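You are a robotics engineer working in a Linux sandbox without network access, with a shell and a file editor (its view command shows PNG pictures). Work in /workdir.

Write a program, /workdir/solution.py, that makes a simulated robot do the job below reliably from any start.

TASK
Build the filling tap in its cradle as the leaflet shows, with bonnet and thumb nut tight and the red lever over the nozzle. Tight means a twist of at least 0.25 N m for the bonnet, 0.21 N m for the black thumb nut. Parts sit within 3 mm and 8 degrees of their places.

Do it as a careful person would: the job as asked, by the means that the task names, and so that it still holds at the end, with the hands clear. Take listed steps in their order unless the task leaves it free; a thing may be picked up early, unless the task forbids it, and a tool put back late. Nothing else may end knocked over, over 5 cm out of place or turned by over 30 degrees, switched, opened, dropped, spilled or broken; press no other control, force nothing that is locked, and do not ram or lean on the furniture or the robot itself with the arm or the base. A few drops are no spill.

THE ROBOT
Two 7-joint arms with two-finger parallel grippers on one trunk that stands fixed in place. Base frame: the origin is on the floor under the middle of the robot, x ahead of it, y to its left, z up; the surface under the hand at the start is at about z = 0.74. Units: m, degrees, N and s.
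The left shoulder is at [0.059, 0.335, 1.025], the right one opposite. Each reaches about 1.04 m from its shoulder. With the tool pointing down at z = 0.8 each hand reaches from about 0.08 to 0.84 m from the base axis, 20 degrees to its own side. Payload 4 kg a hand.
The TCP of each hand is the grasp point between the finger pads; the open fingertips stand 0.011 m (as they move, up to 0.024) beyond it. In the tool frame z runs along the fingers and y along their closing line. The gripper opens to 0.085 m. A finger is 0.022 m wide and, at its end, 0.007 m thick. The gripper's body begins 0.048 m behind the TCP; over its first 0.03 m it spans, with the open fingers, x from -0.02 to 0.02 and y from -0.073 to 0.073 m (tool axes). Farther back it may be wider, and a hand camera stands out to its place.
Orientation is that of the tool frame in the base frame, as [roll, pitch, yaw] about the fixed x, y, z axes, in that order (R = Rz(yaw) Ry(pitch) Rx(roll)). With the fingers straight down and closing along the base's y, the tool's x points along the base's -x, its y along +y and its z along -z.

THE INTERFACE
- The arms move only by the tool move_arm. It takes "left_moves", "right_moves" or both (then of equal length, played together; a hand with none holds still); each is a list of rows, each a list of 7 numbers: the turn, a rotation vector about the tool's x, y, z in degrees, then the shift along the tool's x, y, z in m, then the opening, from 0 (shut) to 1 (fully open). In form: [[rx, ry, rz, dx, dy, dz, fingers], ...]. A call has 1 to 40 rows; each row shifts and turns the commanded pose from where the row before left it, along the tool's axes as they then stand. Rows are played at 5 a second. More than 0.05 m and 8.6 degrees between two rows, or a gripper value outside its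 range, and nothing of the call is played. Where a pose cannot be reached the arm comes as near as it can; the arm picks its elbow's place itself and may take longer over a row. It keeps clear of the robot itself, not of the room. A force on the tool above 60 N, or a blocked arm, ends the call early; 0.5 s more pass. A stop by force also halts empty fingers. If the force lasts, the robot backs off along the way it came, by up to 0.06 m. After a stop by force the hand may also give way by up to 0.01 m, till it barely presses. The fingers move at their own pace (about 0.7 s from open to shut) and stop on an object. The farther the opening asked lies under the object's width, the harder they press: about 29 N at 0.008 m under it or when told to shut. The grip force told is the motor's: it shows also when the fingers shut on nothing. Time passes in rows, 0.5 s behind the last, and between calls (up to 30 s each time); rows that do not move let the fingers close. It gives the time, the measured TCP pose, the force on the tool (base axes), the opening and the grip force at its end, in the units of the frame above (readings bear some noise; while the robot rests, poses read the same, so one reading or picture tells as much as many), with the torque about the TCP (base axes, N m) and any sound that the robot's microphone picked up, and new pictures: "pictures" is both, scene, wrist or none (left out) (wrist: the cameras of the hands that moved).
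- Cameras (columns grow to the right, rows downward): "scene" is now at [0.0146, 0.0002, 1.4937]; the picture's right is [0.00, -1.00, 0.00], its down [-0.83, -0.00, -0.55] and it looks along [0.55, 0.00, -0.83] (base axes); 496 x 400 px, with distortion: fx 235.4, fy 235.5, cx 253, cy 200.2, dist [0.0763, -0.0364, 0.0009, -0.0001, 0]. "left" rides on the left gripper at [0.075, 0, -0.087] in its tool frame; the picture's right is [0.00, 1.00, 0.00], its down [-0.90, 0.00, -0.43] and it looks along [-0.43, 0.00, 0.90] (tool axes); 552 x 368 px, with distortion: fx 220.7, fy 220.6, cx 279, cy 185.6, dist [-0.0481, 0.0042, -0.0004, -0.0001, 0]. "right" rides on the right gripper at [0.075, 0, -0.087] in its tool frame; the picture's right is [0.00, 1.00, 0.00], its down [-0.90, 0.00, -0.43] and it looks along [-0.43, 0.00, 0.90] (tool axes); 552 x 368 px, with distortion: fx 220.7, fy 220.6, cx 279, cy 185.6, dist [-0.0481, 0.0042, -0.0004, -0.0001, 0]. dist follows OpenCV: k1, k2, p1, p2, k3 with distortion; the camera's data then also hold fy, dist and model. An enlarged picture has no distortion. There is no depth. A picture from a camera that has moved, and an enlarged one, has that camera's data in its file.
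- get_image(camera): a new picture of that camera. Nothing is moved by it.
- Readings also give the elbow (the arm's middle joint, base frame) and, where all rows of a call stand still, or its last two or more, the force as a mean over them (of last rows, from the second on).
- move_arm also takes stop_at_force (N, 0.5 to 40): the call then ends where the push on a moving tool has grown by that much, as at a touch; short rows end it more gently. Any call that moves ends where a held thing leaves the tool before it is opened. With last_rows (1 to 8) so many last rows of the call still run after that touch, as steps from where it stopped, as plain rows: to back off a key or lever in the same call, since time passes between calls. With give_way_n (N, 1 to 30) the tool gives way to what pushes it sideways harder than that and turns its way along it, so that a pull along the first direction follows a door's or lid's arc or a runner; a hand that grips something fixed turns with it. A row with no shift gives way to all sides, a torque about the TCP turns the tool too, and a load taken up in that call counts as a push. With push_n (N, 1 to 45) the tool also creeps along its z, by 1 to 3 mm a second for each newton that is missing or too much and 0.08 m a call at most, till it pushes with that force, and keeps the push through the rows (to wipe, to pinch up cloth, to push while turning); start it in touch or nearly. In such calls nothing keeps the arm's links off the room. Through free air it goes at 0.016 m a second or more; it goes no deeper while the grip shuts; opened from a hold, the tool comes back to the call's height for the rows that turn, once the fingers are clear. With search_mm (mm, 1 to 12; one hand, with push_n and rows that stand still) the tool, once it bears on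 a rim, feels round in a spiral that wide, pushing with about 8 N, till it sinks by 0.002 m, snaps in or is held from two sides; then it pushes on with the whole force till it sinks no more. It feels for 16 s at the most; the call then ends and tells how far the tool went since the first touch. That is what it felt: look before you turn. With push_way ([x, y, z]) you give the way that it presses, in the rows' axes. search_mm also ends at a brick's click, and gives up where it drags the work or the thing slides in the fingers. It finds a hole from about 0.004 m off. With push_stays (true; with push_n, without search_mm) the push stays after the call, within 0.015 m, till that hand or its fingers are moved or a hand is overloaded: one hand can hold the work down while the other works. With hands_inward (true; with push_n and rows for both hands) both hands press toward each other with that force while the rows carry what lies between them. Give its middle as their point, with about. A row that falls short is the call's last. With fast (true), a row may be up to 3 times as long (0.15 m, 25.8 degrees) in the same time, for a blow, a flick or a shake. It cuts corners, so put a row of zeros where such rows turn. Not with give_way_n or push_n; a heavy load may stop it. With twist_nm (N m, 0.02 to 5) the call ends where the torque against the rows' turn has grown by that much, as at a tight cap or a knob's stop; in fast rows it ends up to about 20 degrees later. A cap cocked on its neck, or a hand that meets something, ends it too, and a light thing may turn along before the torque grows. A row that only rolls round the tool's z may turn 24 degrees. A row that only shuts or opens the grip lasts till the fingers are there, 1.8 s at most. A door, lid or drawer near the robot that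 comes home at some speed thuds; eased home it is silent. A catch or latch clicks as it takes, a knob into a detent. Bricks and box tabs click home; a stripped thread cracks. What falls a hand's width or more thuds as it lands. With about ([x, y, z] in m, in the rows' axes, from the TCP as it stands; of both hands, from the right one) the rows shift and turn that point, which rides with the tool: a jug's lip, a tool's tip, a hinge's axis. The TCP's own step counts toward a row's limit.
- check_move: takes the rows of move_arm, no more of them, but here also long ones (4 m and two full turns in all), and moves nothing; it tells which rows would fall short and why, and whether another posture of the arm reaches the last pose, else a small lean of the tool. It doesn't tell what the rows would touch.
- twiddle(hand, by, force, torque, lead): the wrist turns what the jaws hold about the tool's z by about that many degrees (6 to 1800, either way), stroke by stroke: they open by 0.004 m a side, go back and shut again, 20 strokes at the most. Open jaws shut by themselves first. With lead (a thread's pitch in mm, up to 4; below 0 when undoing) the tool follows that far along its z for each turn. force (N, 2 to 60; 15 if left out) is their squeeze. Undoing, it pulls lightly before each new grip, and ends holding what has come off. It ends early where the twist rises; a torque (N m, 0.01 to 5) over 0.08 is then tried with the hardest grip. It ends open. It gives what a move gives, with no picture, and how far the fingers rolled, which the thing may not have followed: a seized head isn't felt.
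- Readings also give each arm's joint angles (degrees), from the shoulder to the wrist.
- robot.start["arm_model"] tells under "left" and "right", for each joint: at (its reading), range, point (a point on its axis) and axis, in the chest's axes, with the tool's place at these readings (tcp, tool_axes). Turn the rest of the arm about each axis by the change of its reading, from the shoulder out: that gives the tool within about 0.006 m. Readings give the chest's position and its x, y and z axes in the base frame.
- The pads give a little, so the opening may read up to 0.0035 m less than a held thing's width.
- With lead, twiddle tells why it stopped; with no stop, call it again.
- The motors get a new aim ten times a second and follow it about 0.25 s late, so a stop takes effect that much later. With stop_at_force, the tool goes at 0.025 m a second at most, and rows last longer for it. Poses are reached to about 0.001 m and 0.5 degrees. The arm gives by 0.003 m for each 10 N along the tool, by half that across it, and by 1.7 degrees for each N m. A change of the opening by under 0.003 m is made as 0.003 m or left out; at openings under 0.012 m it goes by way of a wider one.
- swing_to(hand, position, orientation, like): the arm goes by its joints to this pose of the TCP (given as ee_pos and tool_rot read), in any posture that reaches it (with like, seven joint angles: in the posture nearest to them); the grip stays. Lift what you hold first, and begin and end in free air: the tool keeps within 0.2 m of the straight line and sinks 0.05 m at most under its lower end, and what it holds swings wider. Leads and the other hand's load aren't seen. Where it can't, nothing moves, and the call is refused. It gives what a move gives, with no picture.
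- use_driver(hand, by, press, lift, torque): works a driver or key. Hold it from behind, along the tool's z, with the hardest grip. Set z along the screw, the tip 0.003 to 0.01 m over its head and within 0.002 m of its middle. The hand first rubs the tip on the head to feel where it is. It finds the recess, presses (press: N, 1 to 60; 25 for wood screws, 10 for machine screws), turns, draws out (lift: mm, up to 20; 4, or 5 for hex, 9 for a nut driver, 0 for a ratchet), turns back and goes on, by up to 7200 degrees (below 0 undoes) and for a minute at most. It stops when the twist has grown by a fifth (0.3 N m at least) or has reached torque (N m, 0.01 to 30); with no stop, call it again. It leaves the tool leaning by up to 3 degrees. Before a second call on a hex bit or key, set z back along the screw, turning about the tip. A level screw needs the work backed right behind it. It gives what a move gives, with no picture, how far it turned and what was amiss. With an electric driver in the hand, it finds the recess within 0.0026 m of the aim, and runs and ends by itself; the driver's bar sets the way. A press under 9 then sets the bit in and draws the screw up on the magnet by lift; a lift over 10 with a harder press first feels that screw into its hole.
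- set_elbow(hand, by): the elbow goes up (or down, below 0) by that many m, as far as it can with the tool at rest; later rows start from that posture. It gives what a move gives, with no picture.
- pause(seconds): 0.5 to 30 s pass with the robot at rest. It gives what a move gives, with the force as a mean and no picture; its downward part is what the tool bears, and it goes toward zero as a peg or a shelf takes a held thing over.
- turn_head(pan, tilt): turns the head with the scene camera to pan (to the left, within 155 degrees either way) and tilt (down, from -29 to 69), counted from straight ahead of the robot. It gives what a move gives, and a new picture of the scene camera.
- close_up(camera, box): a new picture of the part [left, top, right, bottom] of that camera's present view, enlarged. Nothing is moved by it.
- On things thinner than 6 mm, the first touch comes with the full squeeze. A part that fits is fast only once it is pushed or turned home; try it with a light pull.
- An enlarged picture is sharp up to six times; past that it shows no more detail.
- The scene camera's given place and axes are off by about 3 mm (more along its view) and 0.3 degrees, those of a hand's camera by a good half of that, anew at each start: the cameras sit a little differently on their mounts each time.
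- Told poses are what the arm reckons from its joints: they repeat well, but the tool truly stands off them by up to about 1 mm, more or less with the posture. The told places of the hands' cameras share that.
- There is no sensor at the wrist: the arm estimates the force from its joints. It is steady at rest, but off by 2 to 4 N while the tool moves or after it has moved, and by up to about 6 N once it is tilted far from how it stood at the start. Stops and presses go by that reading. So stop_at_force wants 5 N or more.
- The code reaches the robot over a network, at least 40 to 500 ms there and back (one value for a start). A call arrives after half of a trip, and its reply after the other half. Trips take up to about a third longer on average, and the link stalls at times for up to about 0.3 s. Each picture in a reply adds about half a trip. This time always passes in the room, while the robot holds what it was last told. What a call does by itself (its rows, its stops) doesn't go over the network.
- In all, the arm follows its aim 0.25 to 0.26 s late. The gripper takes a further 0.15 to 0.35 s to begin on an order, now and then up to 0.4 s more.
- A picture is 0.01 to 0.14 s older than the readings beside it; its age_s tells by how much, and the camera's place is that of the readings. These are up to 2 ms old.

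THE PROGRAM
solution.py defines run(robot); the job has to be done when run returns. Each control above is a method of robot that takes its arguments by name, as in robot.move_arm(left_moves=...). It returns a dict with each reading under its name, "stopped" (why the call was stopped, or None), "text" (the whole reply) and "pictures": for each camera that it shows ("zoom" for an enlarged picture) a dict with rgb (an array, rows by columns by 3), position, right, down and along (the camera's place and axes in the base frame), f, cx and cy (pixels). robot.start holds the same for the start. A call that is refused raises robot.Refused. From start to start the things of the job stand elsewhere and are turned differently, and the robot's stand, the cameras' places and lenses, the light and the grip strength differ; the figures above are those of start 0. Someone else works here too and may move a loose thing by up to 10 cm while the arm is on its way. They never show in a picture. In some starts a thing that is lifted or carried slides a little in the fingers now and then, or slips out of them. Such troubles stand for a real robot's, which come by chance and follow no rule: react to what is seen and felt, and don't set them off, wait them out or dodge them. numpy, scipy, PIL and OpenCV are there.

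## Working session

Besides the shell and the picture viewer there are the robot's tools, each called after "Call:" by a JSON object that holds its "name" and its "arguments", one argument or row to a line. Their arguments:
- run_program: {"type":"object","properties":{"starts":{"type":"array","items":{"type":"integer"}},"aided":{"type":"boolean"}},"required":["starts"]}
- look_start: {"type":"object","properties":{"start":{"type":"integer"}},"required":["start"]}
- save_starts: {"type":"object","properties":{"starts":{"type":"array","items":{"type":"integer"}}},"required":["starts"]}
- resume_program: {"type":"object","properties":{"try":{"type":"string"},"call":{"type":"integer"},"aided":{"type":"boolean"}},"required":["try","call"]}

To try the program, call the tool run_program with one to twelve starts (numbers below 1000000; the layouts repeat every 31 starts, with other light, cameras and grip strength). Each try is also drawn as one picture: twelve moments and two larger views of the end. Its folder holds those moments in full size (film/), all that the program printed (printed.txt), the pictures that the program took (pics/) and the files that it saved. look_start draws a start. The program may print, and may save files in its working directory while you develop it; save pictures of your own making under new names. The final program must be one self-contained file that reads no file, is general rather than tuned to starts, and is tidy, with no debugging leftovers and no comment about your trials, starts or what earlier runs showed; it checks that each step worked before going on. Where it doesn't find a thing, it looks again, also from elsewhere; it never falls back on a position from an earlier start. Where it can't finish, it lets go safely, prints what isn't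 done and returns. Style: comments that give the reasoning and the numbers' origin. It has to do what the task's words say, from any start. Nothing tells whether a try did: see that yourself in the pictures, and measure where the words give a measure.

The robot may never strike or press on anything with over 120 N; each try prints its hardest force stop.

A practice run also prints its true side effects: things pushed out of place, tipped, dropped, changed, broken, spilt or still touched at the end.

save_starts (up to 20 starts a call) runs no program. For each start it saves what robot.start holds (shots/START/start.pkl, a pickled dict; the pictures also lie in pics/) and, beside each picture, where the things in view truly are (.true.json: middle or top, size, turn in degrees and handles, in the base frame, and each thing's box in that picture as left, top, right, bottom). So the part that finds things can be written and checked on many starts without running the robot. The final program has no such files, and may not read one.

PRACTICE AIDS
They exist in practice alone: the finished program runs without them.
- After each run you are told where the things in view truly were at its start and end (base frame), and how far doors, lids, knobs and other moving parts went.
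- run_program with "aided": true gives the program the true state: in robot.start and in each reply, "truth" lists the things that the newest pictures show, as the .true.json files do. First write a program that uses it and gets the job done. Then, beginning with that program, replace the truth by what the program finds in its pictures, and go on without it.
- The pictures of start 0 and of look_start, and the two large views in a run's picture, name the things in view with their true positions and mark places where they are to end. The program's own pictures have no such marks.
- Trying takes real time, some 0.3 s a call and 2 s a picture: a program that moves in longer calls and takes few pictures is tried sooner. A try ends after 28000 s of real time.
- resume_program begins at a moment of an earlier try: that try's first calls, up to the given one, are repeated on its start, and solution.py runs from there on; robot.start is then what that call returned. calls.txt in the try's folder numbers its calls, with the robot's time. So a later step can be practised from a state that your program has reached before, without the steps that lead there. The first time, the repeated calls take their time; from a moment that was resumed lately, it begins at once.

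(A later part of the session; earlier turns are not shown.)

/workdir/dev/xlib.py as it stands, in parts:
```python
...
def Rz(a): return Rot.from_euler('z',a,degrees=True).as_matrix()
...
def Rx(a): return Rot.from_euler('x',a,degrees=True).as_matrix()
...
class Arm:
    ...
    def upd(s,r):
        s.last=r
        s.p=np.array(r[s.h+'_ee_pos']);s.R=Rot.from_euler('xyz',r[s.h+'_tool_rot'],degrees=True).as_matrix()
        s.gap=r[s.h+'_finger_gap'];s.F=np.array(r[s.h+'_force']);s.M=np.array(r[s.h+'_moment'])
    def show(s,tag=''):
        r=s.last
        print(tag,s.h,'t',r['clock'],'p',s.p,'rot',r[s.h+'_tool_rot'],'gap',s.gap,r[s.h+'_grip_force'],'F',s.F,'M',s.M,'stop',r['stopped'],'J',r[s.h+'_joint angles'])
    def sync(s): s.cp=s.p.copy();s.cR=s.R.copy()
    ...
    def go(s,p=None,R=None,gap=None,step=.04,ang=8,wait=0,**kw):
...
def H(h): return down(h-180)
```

```bash
cd /workdir
cat > dev/e17.py <<'EOF'
def T4(r):
    d={t['name']:t for t in r['truth']}
    print('    ',[(n,d[n]['yaw'],d[n]['tilt'],d[n]['centre']) for n in ('black thumb nut','ball stem','red lever','valve casting') if n in d])
def run(robot):
    A=Arm(robot,'right');s=robot.start
    C=np.array([.6614,-.0347]);B=.75
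    r=A.go(gap=0,wait=1);A.show('grip')
    r=robot.move_arm(right_moves=[[0,0,5,0,0,0,0]]*10+[[0]*7]);A.upd(r);A.show('turned')
    T4(robot.get_image(camera='right'))
    A.sync();r=A.go(gap=.045,wait=2);A.show('open')
    T4(robot.get_image(camera='right'))
    r=A.go(gap=0,wait=1);A.show('grip')
    for k in range(6):
        r=robot.move_arm(right_moves=[[0,0,-1.5,0,0,0,0],[0]*7],pictures='wrist');A.upd(r)
        print(k,r['right_tool_rot'],A.M,A.F,A.gap,r['stopped']);T4(r)
    A.sync();r=A.go(gap=.045,wait=2);A.show('open')
    T4(robot.get_image(camera='right'))
    r=A.go(gap=0,wait=1);A.show('grip')
    for k in range(6):
        r=robot.move_arm(right_moves=[[0,0,1.5,0,0,0,0],[0]*7],pictures='wrist');A.upd(r)
        print(k,r['right_tool_rot'],A.M,A.F,A.gap,r['stopped']);T4(r)
EOF
cat dev/xlib.py dev/e17.py > solution.py
```

```text
(no output)
```

Call:
{"name": "resume_program", "arguments": {
  "try": "018_start0",
  "call": 253,
  "aided": true
}}

```text
start 0: the program ran to its end; ended at 691 s after 21 calls; force stops 0; side effects: tap nut is still touched; picture: runs/020_start0/film.png
truly, at the start (base frame, m): seat ring middle [0.567, 0.175, 0.766], turned -90.0 degrees; seat ring middle [0.567, 0.12, 0.766], turned -90.0 degrees; ball stem middle [0.524, -0.024, 0.8], turned -154.0 degrees; bonnet gasket middle [0.736, 0.155, 0.76], turned -90.0 degrees; stem packing middle [0.513, 0.053, 0.755], turned 12.0 degrees; gland collar middle [0.623, 0.099, 0.753], turned -84.0 degrees; lever washer middle [0.561, -0.075, 0.759], turned -90.0 degrees; red lever middle [0.561, -0.193, 0.762], turned -90.0 degrees; bonnet middle [0.679, -0.244, 0.762], turned -115.0 degrees; black thumb nut middle [0.736, -0.079, 0.756], turned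 124.0 degrees; valve casting middle [0.661, -0.051, 0.796], turned -90.0 degrees; green work board middle [0.651, -0.05, 0.761], turned -90.0 degrees
truly, at the end (base frame, m): ball stem middle [0.661, -0.035, 0.806], turned -99.0 degrees; bonnet gasket middle [0.662, -0.034, 0.798], turned -90.0 degrees; gland collar middle [0.661, -0.035, 0.83], turned -86.0 degrees; red lever middle [0.66, -0.09, 0.838], turned -92.0 degrees; bonnet middle [0.661, -0.035, 0.812], turned 87.0 degrees; black thumb nut middle [0.662, -0.036, 0.852], turned 48.0 degrees; valve casting middle [0.661, -0.051, 0.796], turned -91.0 degrees; green work board middle [0.651, -0.05, 0.761], turned -90.0 degrees; tap leaflet middle [0.922, -0.078, 0.873], turned -93.0 degrees
.  ] [-2.   1.   0.6] 0.03 None
     [('black thumb nut', 57.0, 1, [0.662, -0.036, 0.852]), ('ball stem', -91.0, 1, [0.661, -0.035, 0.806]), ('red lever', -83.0, 1, [0.668, -0.09, 0.838]), ('valve casting', -91.0, 0, [0.661, -0.051, 0.796])]
open right t 681.3 p [ 0.6615 -0.0354  0.8764] rot [-179.8, 0.0, -64.3] gap 0.0447 0.0 F [-1.9  0.9  0.7] M [-0.36 -0.23  0.  ] stop None J [29.8, 58.7, 12.0, 42.2, -10.4, 79.6, -85.9]
     [('black thumb nut', 57.0, 1, [0.662, -0.036, 0.852]), ('ball stem', -91.0, 1, [0.661, -0.035, 0.806]), ('red lever', -83.0, 1, [0.668, -0.09, 0.838]), ('valve casting', -91.0, 0, [0.661, -0.051, 0.796])]
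grip right t 683.4 p [ 0.6615 -0.0354  0.8765] rot [-179.8, 0.0, -64.3] gap 0.03 28.6 F [-1.9  1.1  0.8] M [-0.37 -0.24 -0.01] stop None J [29.8, 58.7, 12.0, 42.2, -10.4, 79.6, -85.9]
0 [-179.7, 0.0, -65.7] [ 0.03 -0.1   0.1 ] [-1.1 -1.6  0.5] 0.03 None
     [('black thumb nut', 55.0, 1, [0.662, -0.036, 0.852]), ('ball stem', -92.0, 1, [0.661, -0.035, 0.806]), ('red lever', -85.0, 1, [0.666, -0.09, 0.838]), ('valve casting', -91.0, 0, [0.661, -0.051, 0.796])]
1 [-179.7, 0.0, -67.2] [-0.14 -0.23  0.02] [-2.  -0.3  0.5] 0.03 None
     [('black thumb nut', 54.0, 1, [0.662, -0.036, 0.852]), ('ball stem', -94.0, 1, [0.661, -0.035, 0.806]), ('red lever', -86.0, 1, [0.665, -0.09, 0.838]), ('valve casting', -91.0, 0, [0.661, -0.051, 0.796])]
2 [-179.7, 0.0, -68.7] [-0.07  0.05  0.03] [-0.7 -0.7 -0.1] 0.03 None
     [('black thumb nut', 52.0, 1, [0.662, -0.036, 0.852]), ('ball stem', -95.0, 1, [0.661, -0.035, 0.806]), ('red lever', -88.0, 1, [0.664, -0.09, 0.838]), ('valve casting', -91.0, 0, [0.661, -0.051, 0.796])]
3 [-179.7, 0.0, -70.1] [ 0.04 -0.12  0.06] [-2.1 -1.5  0.3] 0.03 None
     [('black thumb nut', 51.0, 1, [0.662, -0.036, 0.852]), ('ball stem', -97.0, 1, [0.661, -0.035, 0.806]), ('red lever', -90.0, 1, [0.662, -0.09, 0.838]), ('valve casting', -91.0, 0, [0.661, -0.051, 0.796])]
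4 [-179.7, 0.0, -71.5] [-0.25 -0.07  0.05] [-1.6  0.1  0.6] 0.03 None
     [('black thumb nut', 50.0, 1, [0.662, -0.036, 0.852]), ('ball stem', -98.0, 1, [0.661, -0.035, 0.806]), ('red lever', -91.0, 1, [0.661, -0.09, 0.838]), ('valve casting', -91.0, 0, [0.661, -0.051, 0.796])]
5 [-179.8, 0.0, -72.6] [-0.18 -0.11  0.28] [-1.3 -0.2  0.6] 0.03 None
     [('black thumb nut', 48.0, 1, [0.662, -0.036, 0.852]), ('ball stem', -99.0, 1, [0.661, -0.035, 0.806]), ('red lever', -92.0, 1, [0.66, -0.09, 0.838]), ('valve casting', -91.0, 0, [0.661, -0.051, 0.796])]
```

```bash
cd /workdir; cat runs/020_start0/printed.txt | cut -c1-250
```

```text
grip right t 665.0 p [ 0.6607 -0.0347  0.8763] rot [-179.9, 0.0, -23.1] gap 0.03 28.1 F [-0.8 -0.1  0.5] M [-0.15  0.02  0.09] stop None J [27.4, 58.7, 4.5, 41.8, -3.9, 79.5, -47.5]
turned right t 668.0 p [ 0.6615 -0.0343  0.8764] rot [-179.8, 0.1, -72.9] gap 0.03 29.1 F [-0.7  1.3  0.1] M [ 0.   -0.15  0.3 ] stop None J [30.3, 58.8, 13.6, 42.1, -11.9, 79.8, -94.0]
     [('black thumb nut', 48.0, 1, [0.662, -0.035, 0.852]), ('ball stem', -100.0, 1, [0.661, -0.035, 0.806]), ('red lever', -92.0, 1, [0.66, -0.09, 0.838]), ('valve casting', -91.0, 0, [0.661, -0.051, 0.796])]
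open right t 670.0 p [ 0.6614 -0.0354  0.8763] rot [-179.8, 0.1, -73.0] gap 0.0447 0.0 F [-0.9  0.   0.8] M [-0.31 -0.05  0.12] stop None J [30.2, 58.7, 13.6, 42.4, -11.9, 79.6, -94.0]
     [('black thumb nut', 48.0, 1, [0.662, -0.036, 0.852]), ('ball stem', -99.0, 1, [0.661, -0.035, 0.806]), ('red lever', -92.0, 1, [0.66, -0.09, 0.838]), ('valve casting', -91.0, 0, [0.661, -0.051, 0.796])]
grip right t 672.0 p [ 0.6614 -0.0354  0.8764] rot [-179.8, 0.1, -73.0] gap 0.03 29.0 F [-1.1  0.1  1. ] M [-0.33 -0.08  0.14] stop None J [30.2, 58.7, 13.6, 42.4, -11.9, 79.6, -94.0]
0 [-179.7, 0.2, -71.6] [-0.24 -0.21  0.08] [-1.3  0.4 -0.3] 0.03 None
     [('black thumb nut', 49.0, 1, [0.662, -0.036, 0.852]), ('ball stem', -98.0, 1, [0.661, -0.035, 0.806]), ('red lever', -90.0, 1, [0.661, -0.09, 0.838]), ('valve casting', -91.0, 0, [0.661, -0.051, 0.796])]
1 [-179.7, 0.1, -70.3] [-0.24 -0.33  0.07] [-2.5  1.1 -0.8] 0.03 None
     [('black thumb nut', 51.0, 1, [0.662, -0.036, 0.852]), ('ball stem', -97.0, 1, [0.661, -0.035, 0.806]), ('red lever', -89.0, 1, [0.662, -0.09, 0.838]), ('valve casting', -91.0, 0, [0.661, -0.051, 0.796])]
2 [-179.7, 0.1, -68.9] [-0.1  -0.19  0.1 ] [-2.  -0.4 -0.8] 0.03 None
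     [('black thumb nut', 52.0, 1, [0.662, -0.036, 0.852]), ('ball stem', -95.0, 1, [0.661, -0.035, 0.806]), ('red lever', -88.0, 1, [0.664, -0.09, 0.838]), ('valve casting', -91.0, 0, [0.661, -0.051, 0.796])]
3 [-179.7, 0.1, -67.0] [-0.27 -0.11  0.  ] [-1.4  0.3  0.5] 0.03 None
     [('black thumb nut', 54.0, 1, [0.662, -0.036, 0.852]), ('ball stem', -93.0, 1, [0.661, -0.035, 0.806]), ('red lever', -86.0, 1, [0.665, -0.09, 0.838]), ('valve casting', -91.0, 0, [0.661, -0.051, 0.796])]
4 [-179.7, 0.1, -65.7] [-0.23 -0.12  0.01] [-0.6 -0.5  1.1] 0.03 None
     [('black thumb nut', 55.0, 1, [0.662, -0.036, 0.852]), ('ball stem', -92.0, 1, [0.661, -0.035, 0.806]), ('red lever', -85.0, 1, [0.666, -0.09, 0.838]), ('valve casting', -91.0, 0, [0.661, -0.051, 0.796])]
5 [-179.8, 0.0, -64.3] [-0.31 -0.26  0.  ] [-2.   1.   0.6] 0.03 None
     [('black thumb nut', 57.0, 1, [0.662, -0.036, 0.852]), ('ball stem', -91.0, 1, [0.661, -0.035, 0.806]), ('red lever', -83.0, 1, [0.668, -0.09, 0.838]), ('valve casting', -91.0, 0, [0.661, -0.051, 0.796])]
open right t 681.3 p [ 0.6615 -0.0354  0.8764] rot [-179.8, 0.0, -64.3] gap 0.0447 0.0 F [-1.9  0.9  0.7] M [-0.36 -0.23  0.  ] stop None J [29.8, 58.7, 12.0, 42.2, -10.4, 79.6, -85.9]
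     [('black thumb nut', 57.0, 1, [0.662, -0.036, 0.852]), ('ball stem', -91.0, 1, [0.661, -0.035, 0.806]), ('red lever', -83.0, 1, [0.668, -0.09, 0.838]), ('valve casting', -91.0, 0, [0.661, -0.051, 0.796])]
grip right t 683.4 p [ 0.6615 -0.0354  0.8765] rot [-179.8, 0.0, -64.3] gap 0.03 28.6 F [-1.9  1.1  0.8] M [-0.37 -0.24 -0.01] stop None J [29.8, 58.7, 12.0, 42.2, -10.4, 79.6, -85.9]
0 [-179.7, 0.0, -65.7] [ 0.03 -0.1   0.1 ] [-1.1 -1.6  0.5] 0.03 None
     [('black thumb nut', 55.0, 1, [0.662, -0.036, 0.852]), ('ball stem', -92.0, 1, [0.661, -0.035, 0.806]), ('red lever', -85.0, 1, [0.666, -0.09, 0.838]), ('valve casting', -91.0, 0, [0.661, -0.051, 0.796])]
1 [-179.7, 0.0, -67.2] [-0.14 -0.23  0.02] [-2.  -0.3  0.5] 0.03 None
     [('black thumb nut', 54.0, 1, [0.662, -0.036, 0.852]), ('ball stem', -94.0, 1, [0.661, -0.035, 0.806]), ('red lever', -86.0, 1, [0.665, -0.09, 0.838]), ('valve casting', -91.0, 0, [0.661, -0.051, 0.796])]
2 [-179.7, 0.0, -68.7] [-0.07  0.05  0.03] [-0.7 -0.7 -0.1] 0.03 None
     [('black thumb nut', 52.0, 1, [0.662, -0.036, 0.852]), ('ball stem', -95.0, 1, [0.661, -0.035, 0.806]), ('red lever', -88.0, 1, [0.664, -0.09, 0.838]), ('valve casting', -91.0, 0, [0.661, -0.051, 0.796])]
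3 [-179.7, 0.0, -70.1] [ 0.04 -0.12  0.06] [-2.1 -1.5  0.3] 0.03 None
     [('black thumb nut', 51.0, 1, [0.662, -0.036, 0.852]), ('ball stem', -97.0, 1, [0.661, -0.035, 0.806]), ('red lever', -90.0, 1, [0.662, -0.09, 0.838]), ('valve casting', -91.0, 0, [0.661, -0.051, 0.796])]
4 [-179.7, 0.0, -71.5] [-0.25 -0.07  0.05] [-1.6  0.1  0.6] 0.03 None
     [('black thumb nut', 50.0, 1, [0.662, -0.036, 0.852]), ('ball stem', -98.0, 1, [0.661, -0.035, 0.806]), ('red lever', -91.0, 1, [0.661, -0.09, 0.838]), ('valve casting', -91.0, 0, [0.661, -0.051, 0.796])]
5 [-179.8, 0.0, -72.6] [-0.18 -0.11  0.28] [-1.3 -0.2  0.6] 0.03 None
     [('black thumb nut', 48.0, 1, [0.662, -0.036, 0.852]), ('ball stem', -99.0, 1, [0.661, -0.035, 0.806]), ('red lever', -92.0, 1, [0.66, -0.09, 0.838]), ('valve casting', -91.0, 0, [0.661, -0.051, 0.796])]
```

```bash
cd /workdir
cat > dev/e18.py <<'EOF'
def T4(r):
    d={t['name']:t for t in r['truth']}
    print('    ',[(n,d[n]['yaw'],d[n]['tilt'],d[n]['centre']) for n in ('black thumb nut','ball stem','red lever','valve casting') if n in d])
def run(robot):
    A=Arm(robot,'right');L=Arm(robot,'left');s=robot.start
    C=np.array([.6612,-.0352]);B=.75
    r=A.go(gap=0,wait=1);A.show('grip')
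    r=robot.move_arm(right_moves=[[0,0,8,0,0,0,0]]*5+[[0]*7]+[[0,0,-3,0,0,0,0]]*3+[[0]*7]);A.upd(r);A.show('turned')
    A.sync();r=A.go(gap=.045,wait=2)
    T4(robot.get_image(camera='right'))
    A.go([*C,.90])
    def hold(a,up=0):
        R=Rz(a)@Rx(20)@H(-90);t=np.array([*C,B+.087+up])+Rz(a)@[0,-.10,0]
        return t-R[:,2]*.024,R
    A.go(*hold(7,.03),gap=.04)
    A.go(*hold(7));A.go(gap=0,wait=1);A.show('lever grip')
    T4(robot.get_image(camera='right'))
    A.go(*hold(0),step=.003,wait=1);A.show('lever moved')
    T4(robot.get_image(camera='right'))
    R=Rx(-20)@H(90);t=np.array([*C,B+.100])
    L.go([.58,.12,.93],R,gap=.05);L.show('l')
    L.go(t-R[:,2]*.0234+[0,0,.03],R);L.show('l')
    L.go(t-R[:,2]*.0234,R,wait=1);L.go(gap=0,wait=1);L.show('nut grip')
    T4(robot.get_image(camera='left'))
    for a in (2,4,6,8):
        R=Rz(a)@Rx(-20)@H(90)
        r=L.go(t-R[:,2]*.0234,R,wait=1,pictures='wrist');L.show('back');T4(r);print(r['right_force'])
    L.go(gap=.05,wait=2);A.go(gap=.04,wait=2)
    T4(robot.get_image(camera='left'))
EOF
cat dev/xlib.py dev/e18.py > solution.py
```

```text
(no output)
```

Call:
{"name": "resume_program", "arguments": {
  "try": "018_start0",
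  "call": 253,
  "aided": true
}}

```text
start 0: the program ran to its end; ended at 697 s after 23 calls; force stops 0; side effects: none; picture: runs/021_start0/film.png
truly, at the start (base frame, m): seat ring middle [0.567, 0.175, 0.766], turned -90.0 degrees; seat ring middle [0.567, 0.12, 0.766], turned -90.0 degrees; ball stem middle [0.524, -0.024, 0.8], turned -154.0 degrees; bonnet gasket middle [0.736, 0.155, 0.76], turned -90.0 degrees; stem packing middle [0.513, 0.053, 0.755], turned 12.0 degrees; gland collar middle [0.623, 0.099, 0.753], turned -84.0 degrees; lever washer middle [0.561, -0.075, 0.759], turned -90.0 degrees; red lever middle [0.561, -0.193, 0.762], turned -90.0 degrees; bonnet middle [0.679, -0.244, 0.762], turned -115.0 degrees; black thumb nut middle [0.736, -0.079, 0.756], turned 124.0 degrees; valve casting middle [0.661, -0.051, 0.796], turned -90.0 degrees; green work board middle [0.651, -0.05, 0.761], turned -90.0 degrees
truly, at the end (base frame, m): ball stem middle [0.661, -0.035, 0.806], turned -95.0 degrees; bonnet gasket middle [0.662, -0.034, 0.798], turned -90.0 degrees; gland collar middle [0.661, -0.035, 0.83], turned -86.0 degrees; lever washer middle [0.662, -0.036, 0.844], turned -102.0 degrees; red lever middle [0.662, -0.09, 0.838], turned -90.0 degrees; bonnet middle [0.661, -0.035, 0.812], turned 87.0 degrees; black thumb nut middle [0.661, -0.036, 0.852], turned 53.0 degrees; valve casting middle [0.661, -0.051, 0.796], turned -91.0 degrees; green work board middle [0.651, -0.05, 0.761], turned -90.0 degrees; tap leaflet middle [0.922, -0.078, 0.873], turned -93.0 degrees
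stop None J [19.9, 36.8, 14.8, 80.7, -31.9, 64.4, -83.7]
l left t 684.3 p [ 0.6615 -0.0262  0.9032] rot [180.0, 19.9, 89.9] gap 0.0504 0.1 F [-0.5 -2.5 -0.5] M [ 0.1   0.02 -0.07] stop None J [27.8, 55.4, 14.9, 48.2, -32.5, 72.9, -101.3]
nut grip left t 687.9 p [ 0.6614 -0.0267  0.873 ] rot [-179.9, 19.9, 89.9] gap 0.0296 28.5 F [-0.1 -1.2  1.4] M [ 0.18  0.   -0.1 ] stop None J [27.9, 56.8, 14.4, 50.7, -33.0, 69.2, -99.6]
     [('black thumb nut', 51.0, 1, [0.661, -0.036, 0.852]), ('ball stem', -96.0, 1, [0.661, -0.035, 0.806]), ('red lever', -90.0, 1, [0.661, -0.09, 0.838]), ('valve casting', -91.0, 0, [0.661, -0.051, 0.796])]
back left t 689.3 p [ 0.661  -0.0266  0.873 ] rot [-179.9, 19.9, 91.9] gap 0.0296 28.9 F [-0.6 -1.1  2.2] M [ 0.29  0.   -0.22] stop None J [28.3, 56.2, 14.8, 52.1, -33.3, 68.0, -101.1]
     [('black thumb nut', 52.0, 1, [0.661, -0.036, 0.852]), ('ball stem', -96.0, 1, [0.661, -0.035, 0.806]), ('red lever', -90.0, 1, [0.661, -0.09, 0.838]), ('valve casting', -91.0, 0, [0.661, -0.051, 0.796])]
[-0.7, -0.6, 0.4]
back left t 690.5 p [ 0.6605 -0.0269  0.873 ] rot [-179.9, 19.9, 94.0] gap 0.0292 28.7 F [ 0.5 -1.1  2.1] M [ 0.21  0.02 -0.21] stop None J [28.8, 55.7, 15.2, 53.4, -33.6, 66.8, -102.7]
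     [('black thumb nut', 52.0, 1, [0.661, -0.036, 0.852]), ('ball stem', -96.0, 1, [0.661, -0.035, 0.806]), ('red lever', -90.0, 1, [0.661, -0.09, 0.838]), ('valve casting', -91.0, 0, [0.661, -0.051, 0.796])]
[-1.0, -0.8, 0.4]
back left t 691.7 p [ 0.6603 -0.0269  0.873 ] rot [-179.7, 20.0, 95.8] gap 0.0292 28.5 F [ 0.8 -2.1  2.1] M [ 0.33  0.19 -0.34] stop None J [29.1, 55.3, 15.5, 54.3, -33.9, 66.0, -104.1]
     [('black thumb nut', 52.0, 1, [0.661, -0.036, 0.852]), ('ball stem', -95.0, 1, [0.661, -0.035, 0.806]), ('red lever', -90.0, 1, [0.662, -0.09, 0.838]), ('valve casting', -91.0, 0, [0.661, -0.051, 0.796])]
[-1.7, -0.4, 0.5]
back left t 693.0 p [ 0.66  -0.027  0.873] rot [-179.7, 19.9, 97.4] gap 0.0288 28.5 F [ 0.  -2.1  1.7] M [ 0.22  0.11 -0.21] stop None J [29.5, 54.9, 15.9, 55.2, -34.1, 65.0, -105.5]
     [('black thumb nut', 53.0, 1, [0.661, -0.036, 0.852]), ('ball stem', -95.0, 1, [0.661, -0.035, 0.806]), ('red lever', -90.0, 1, [0.662, -0.09, 0.838]), ('valve casting', -91.0, 0, [0.661, -0.051, 0.796])]
[-1.7, -0.4, 0.3]
     [('black thumb nut', 53.0, 1, [0.661, -0.036, 0.852]), ('ball stem', -95.0, 1, [0.661, -0.035, 0.806]), ('red lever', -90.0, 1, [0.662, -0.09, 0.838]), ('valve casting', -91.0, 0, [0.661, -0.051, 0.796])]
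```

```bash
cd /workdir; cat runs/021_start0/printed.txt | cut -c1-250
```

```text
grip right t 665.0 p [ 0.6607 -0.0347  0.8763] rot [-179.9, 0.0, -23.1] gap 0.03 28.1 F [-0.8 -0.1  0.5] M [-0.15  0.02  0.09] stop None J [27.4, 58.7, 4.5, 41.8, -3.9, 79.5, -47.5]
turned right t 667.8 p [ 0.6608 -0.0346  0.8763] rot [-179.6, 0.1, -54.0] gap 0.0296 28.6 F [-1.3  1.4  0. ] M [ 0.01 -0.01  0.11] stop None J [29.2, 58.4, 10.1, 42.7, -8.9, 79.1, -76.2]
     [('black thumb nut', 56.0, 1, [0.662, -0.036, 0.852]), ('ball stem', -91.0, 1, [0.661, -0.035, 0.806]), ('red lever', -84.0, 1, [0.667, -0.09, 0.838]), ('valve casting', -91.0, 0, [0.661, -0.051, 0.796])]
lever grip right t 676.0 p [ 0.6742 -0.1431  0.8606] rot [179.7, 19.6, -83.5] gap 0.0172 29.2 F [-1.1 -0.4 -0.4] M [-0.18 -0.07 -0.04] stop None J [9.9, 54.2, 5.6, 57.9, -25.8, 70.2, -80.6]
     [('black thumb nut', 57.0, 1, [0.662, -0.036, 0.852]), ('ball stem', -90.0, 1, [0.661, -0.035, 0.806]), ('red lever', -83.0, 1, [0.668, -0.09, 0.838]), ('valve casting', -91.0, 0, [0.661, -0.051, 0.796])]
lever moved right t 678.2 p [ 0.6614 -0.1438  0.8607] rot [-179.9, 19.6, -89.9] gap 0.0172 29.2 F [-0.5 -0.5 -0.1] M [-0.13 -0.14  0.01] stop None J [10.8, 50.5, 6.6, 66.1, -27.5, 63.9, -84.3]
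     [('black thumb nut', 51.0, 1, [0.661, -0.036, 0.852]), ('ball stem', -97.0, 1, [0.661, -0.035, 0.806]), ('red lever', -90.0, 1, [0.662, -0.09, 0.838]), ('valve casting', -91.0, 0, [0.661, -0.051, 0.796])]
l left t 681.8 p [0.5801 0.1197 0.9303] rot [-179.9, 19.9, 89.9] gap 0.0504 0.1 F [ 0.1 -0.8  2.7] M [ 0.1   0.03 -0.1 ] stop None J [19.9, 36.8, 14.8, 80.7, -31.9, 64.4, -83.7]
l left t 684.3 p [ 0.6615 -0.0262  0.9032] rot [180.0, 19.9, 89.9] gap 0.0504 0.1 F [-0.5 -2.5 -0.5] M [ 0.1   0.02 -0.07] stop None J [27.8, 55.4, 14.9, 48.2, -32.5, 72.9, -101.3]
nut grip left t 687.9 p [ 0.6614 -0.0267  0.873 ] rot [-179.9, 19.9, 89.9] gap 0.0296 28.5 F [-0.1 -1.2  1.4] M [ 0.18  0.   -0.1 ] stop None J [27.9, 56.8, 14.4, 50.7, -33.0, 69.2, -99.6]
     [('black thumb nut', 51.0, 1, [0.661, -0.036, 0.852]), ('ball stem', -96.0, 1, [0.661, -0.035, 0.806]), ('red lever', -90.0, 1, [0.661, -0.09, 0.838]), ('valve casting', -91.0, 0, [0.661, -0.051, 0.796])]
back left t 689.3 p [ 0.661  -0.0266  0.873 ] rot [-179.9, 19.9, 91.9] gap 0.0296 28.9 F [-0.6 -1.1  2.2] M [ 0.29  0.   -0.22] stop None J [28.3, 56.2, 14.8, 52.1, -33.3, 68.0, -101.1]
     [('black thumb nut', 52.0, 1, [0.661, -0.036, 0.852]), ('ball stem', -96.0, 1, [0.661, -0.035, 0.806]), ('red lever', -90.0, 1, [0.661, -0.09, 0.838]), ('valve casting', -91.0, 0, [0.661, -0.051, 0.796])]
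[-0.7, -0.6, 0.4]
back left t 690.5 p [ 0.6605 -0.0269  0.873 ] rot [-179.9, 19.9, 94.0] gap 0.0292 28.7 F [ 0.5 -1.1  2.1] M [ 0.21  0.02 -0.21] stop None J [28.8, 55.7, 15.2, 53.4, -33.6, 66.8, -102.7]
     [('black thumb nut', 52.0, 1, [0.661, -0.036, 0.852]), ('ball stem', -96.0, 1, [0.661, -0.035, 0.806]), ('red lever', -90.0, 1, [0.661, -0.09, 0.838]), ('valve casting', -91.0, 0, [0.661, -0.051, 0.796])]
[-1.0, -0.8, 0.4]
back left t 691.7 p [ 0.6603 -0.0269  0.873 ] rot [-179.7, 20.0, 95.8] gap 0.0292 28.5 F [ 0.8 -2.1  2.1] M [ 0.33  0.19 -0.34] stop None J [29.1, 55.3, 15.5, 54.3, -33.9, 66.0, -104.1]
     [('black thumb nut', 52.0, 1, [0.661, -0.036, 0.852]), ('ball stem', -95.0, 1, [0.661, -0.035, 0.806]), ('red lever', -90.0, 1, [0.662, -0.09, 0.838]), ('valve casting', -91.0, 0, [0.661, -0.051, 0.796])]
[-1.7, -0.4, 0.5]
back left t 693.0 p [ 0.66  -0.027  0.873] rot [-179.7, 19.9, 97.4] gap 0.0288 28.5 F [ 0.  -2.1  1.7] M [ 0.22  0.11 -0.21] stop None J [29.5, 54.9, 15.9, 55.2, -34.1, 65.0, -105.5]
     [('black thumb nut', 53.0, 1, [0.661, -0.036, 0.852]), ('ball stem', -95.0, 1, [0.661, -0.035, 0.806]), ('red lever', -90.0, 1, [0.662, -0.09, 0.838]), ('valve casting', -91.0, 0, [0.661, -0.051, 0.796])]
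[-1.7, -0.4, 0.3]
     [('black thumb nut', 53.0, 1, [0.661, -0.036, 0.852]), ('ball stem', -95.0, 1, [0.661, -0.035, 0.806]), ('red lever', -90.0, 1, [0.662, -0.09, 0.838]), ('valve casting', -91.0, 0, [0.661, -0.051, 0.796])]
```

```bash
cd /workdir
python3 - <<'EOF'
import pickle,numpy as np
st=pickle.load(open('/workdir/shots/0/start.pkl','rb'))
print(st.keys());print({k:(v if k!='rgb' else v.shape) for k,v in st['pictures']['left'].items()})
m=st['arm_model']['right'];print(m)
import json,glob
for s in range(12):
    for c in('scene','left','right'):
        th=json.load(open(f'/workdir/shots/{s}/pics/000_{c}.true.json'))['things']
        b=[t for t in th if t['name']=='valve casting'];l=[t for t in th if 'leaflet' in t['name']]
        if b and l: print(s,c,b[0]['centre'],b[0]['yaw'],[(t['name'],np.round((np.array(t['centre'])-b[0]['centre'])*1000),t['yaw'],t['size']) for t in l]);break
EOF
cat runs/021_start0/pics/$(ls runs/021_start0/pics | grep json | tail -1); echo; cat runs/018_start0/pics/$(ls runs/018_start0/pics | grep json | tail -1); python3 -c "import cv2,scipy,numpy;print(cv2.__version__,scipy.__version__,numpy.__version__)"
```

```text
dict_keys(['stopped', 'text', 'clock', 'left_ee_pos', 'left_tool_rot', 'left_force', 'left_moment', 'left_finger_gap', 'left_grip_force', 'left_joint angles', 'left_elbow', 'right_ee_pos', 'right_tool_rot', 'right_force', 'right_moment', 'right_finger_gap', 'right_grip_force', 'right_joint angles', 'right_elbow', 'chest position', 'chest axes', 'head pan, tilt', 'pictures', 'arm_model'])
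{'position': array([0.4144, 0.2359, 1.0964]), 'right': array([ 5.0e-04,  1.0e+00, -2.4e-03]), 'down': array([9.012e-01, 6.000e-04, 4.334e-01]), 'along': array([ 0.4334, -0.0024, -0.9012]), 'f': 220.7, 'cx': 279.0, 'cy': 185.6, 'fy': 220.6, 'dist': array([-0.0481,  0.0042, -0.0004, -0.0001,  0.    ]), 'model': 'radial', 'age_s': 0.019, 'rgb': (368, 552, 3)}
{'at': [-35.49, 34.86, -80.14, 81.91, 34.28, 90.97, 138.25], 'range': [[-175.0, 175.0], [-126.0, 126.0], [-175.0, 175.0], [2.0, 145.0], [-175.0, 175.0], [-117.0, 117.0], [-175.0, 175.0]], 'point': [[0.06, -0.33, -0.1284], [0.0569, -0.3344, 0.0], [0.1511, -0.4094, 0.1726], [0.2454, -0.4753, 0.3489], [0.3972, -0.3324, 0.3563], [0.476, -0.2617, 0.3583], [0.4761, -0.2614, 0.1908]], 'axis': [[0.0, 0.0, 1.0], [0.5805, 0.8142, 0.0], [-0.4654, 0.3318, -0.8206], [-0.5588, 0.6088, 0.5631], [-0.7451, -0.6668, -0.0186], [-0.6669, 0.7452, 0.0], [-0.0013, -0.0011, 1.0]], 'slides': [False, False, False, False, False, False, False], 'tcp': [0.4762, -0.2612, 0.0488], 'tool_axes': [[-1.0, -0.0014, -0.0013], [-0.0014, 1.0, 0.0011], [0.0013, 0.0011, -1.0]]}
3 scene [0.661, 0.049, 0.796] -90.0 [('tap leaflet', array([265., -22.,  77.]), -89.0, [0.42, 0.193, 0.265])]
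{"position": [0.6457, 0.0724, 0.9294], "right": [0.9901, 0.1406, -0.0002], "down": [0.0986, -0.6926, 0.7146], "along": [0.1004, -0.7074, -0.6996], "f": 220.7, "cx": 279.0, "cy": 185.6, "fy": 220.6, "dist": [-0.0481, 0.0042, -0.0004, -0.0001, 0], "model": "radial", "age_s": 0.033}
{"position": [0.7301, -0.0647, 0.964], "right": [-0.3921, -0.9199, -0.0003], "down": [-0.8314, 0.3543, 0.428], "along": [-0.3936, 0.168, -0.9037], "f": 606.8, "cx": 277.3, "cy": 100.3, "age_s": 0.042}4.12.0 1.16.1 2.3.5
```

```bash
cd /workdir; ls; ls dev runs shots
```

```text
dev
lay.py
pics
runs
shots
solution.py
start0
dev:
cal0.npy
cal9.npy
e1.py
e10.py
e11.py
e12.py
e13.py
e14.py
e15.py
e16.py
e17.py
e18.py
e2.py
e3.py
e4.py
e5.py
e6.py
e7.py
e8.py
e9.py
m1.py
m2.py
m3.py
m4.py
m5.py
m6.py
m7.py
mont.py
vis.py
xlib.py

runs:
002_start0
003_start1
004_start0
005_start9
006_start0
007_start0
008_start0
009_start0
010_start0
011_start0
012_start0
013_start0
014_start0
015_start0
016_start0
017_start0
018_start0
019_start0
020_start0
021_start0

shots:
0
1
10
11
2
3
4
5
6
7
8
9
```

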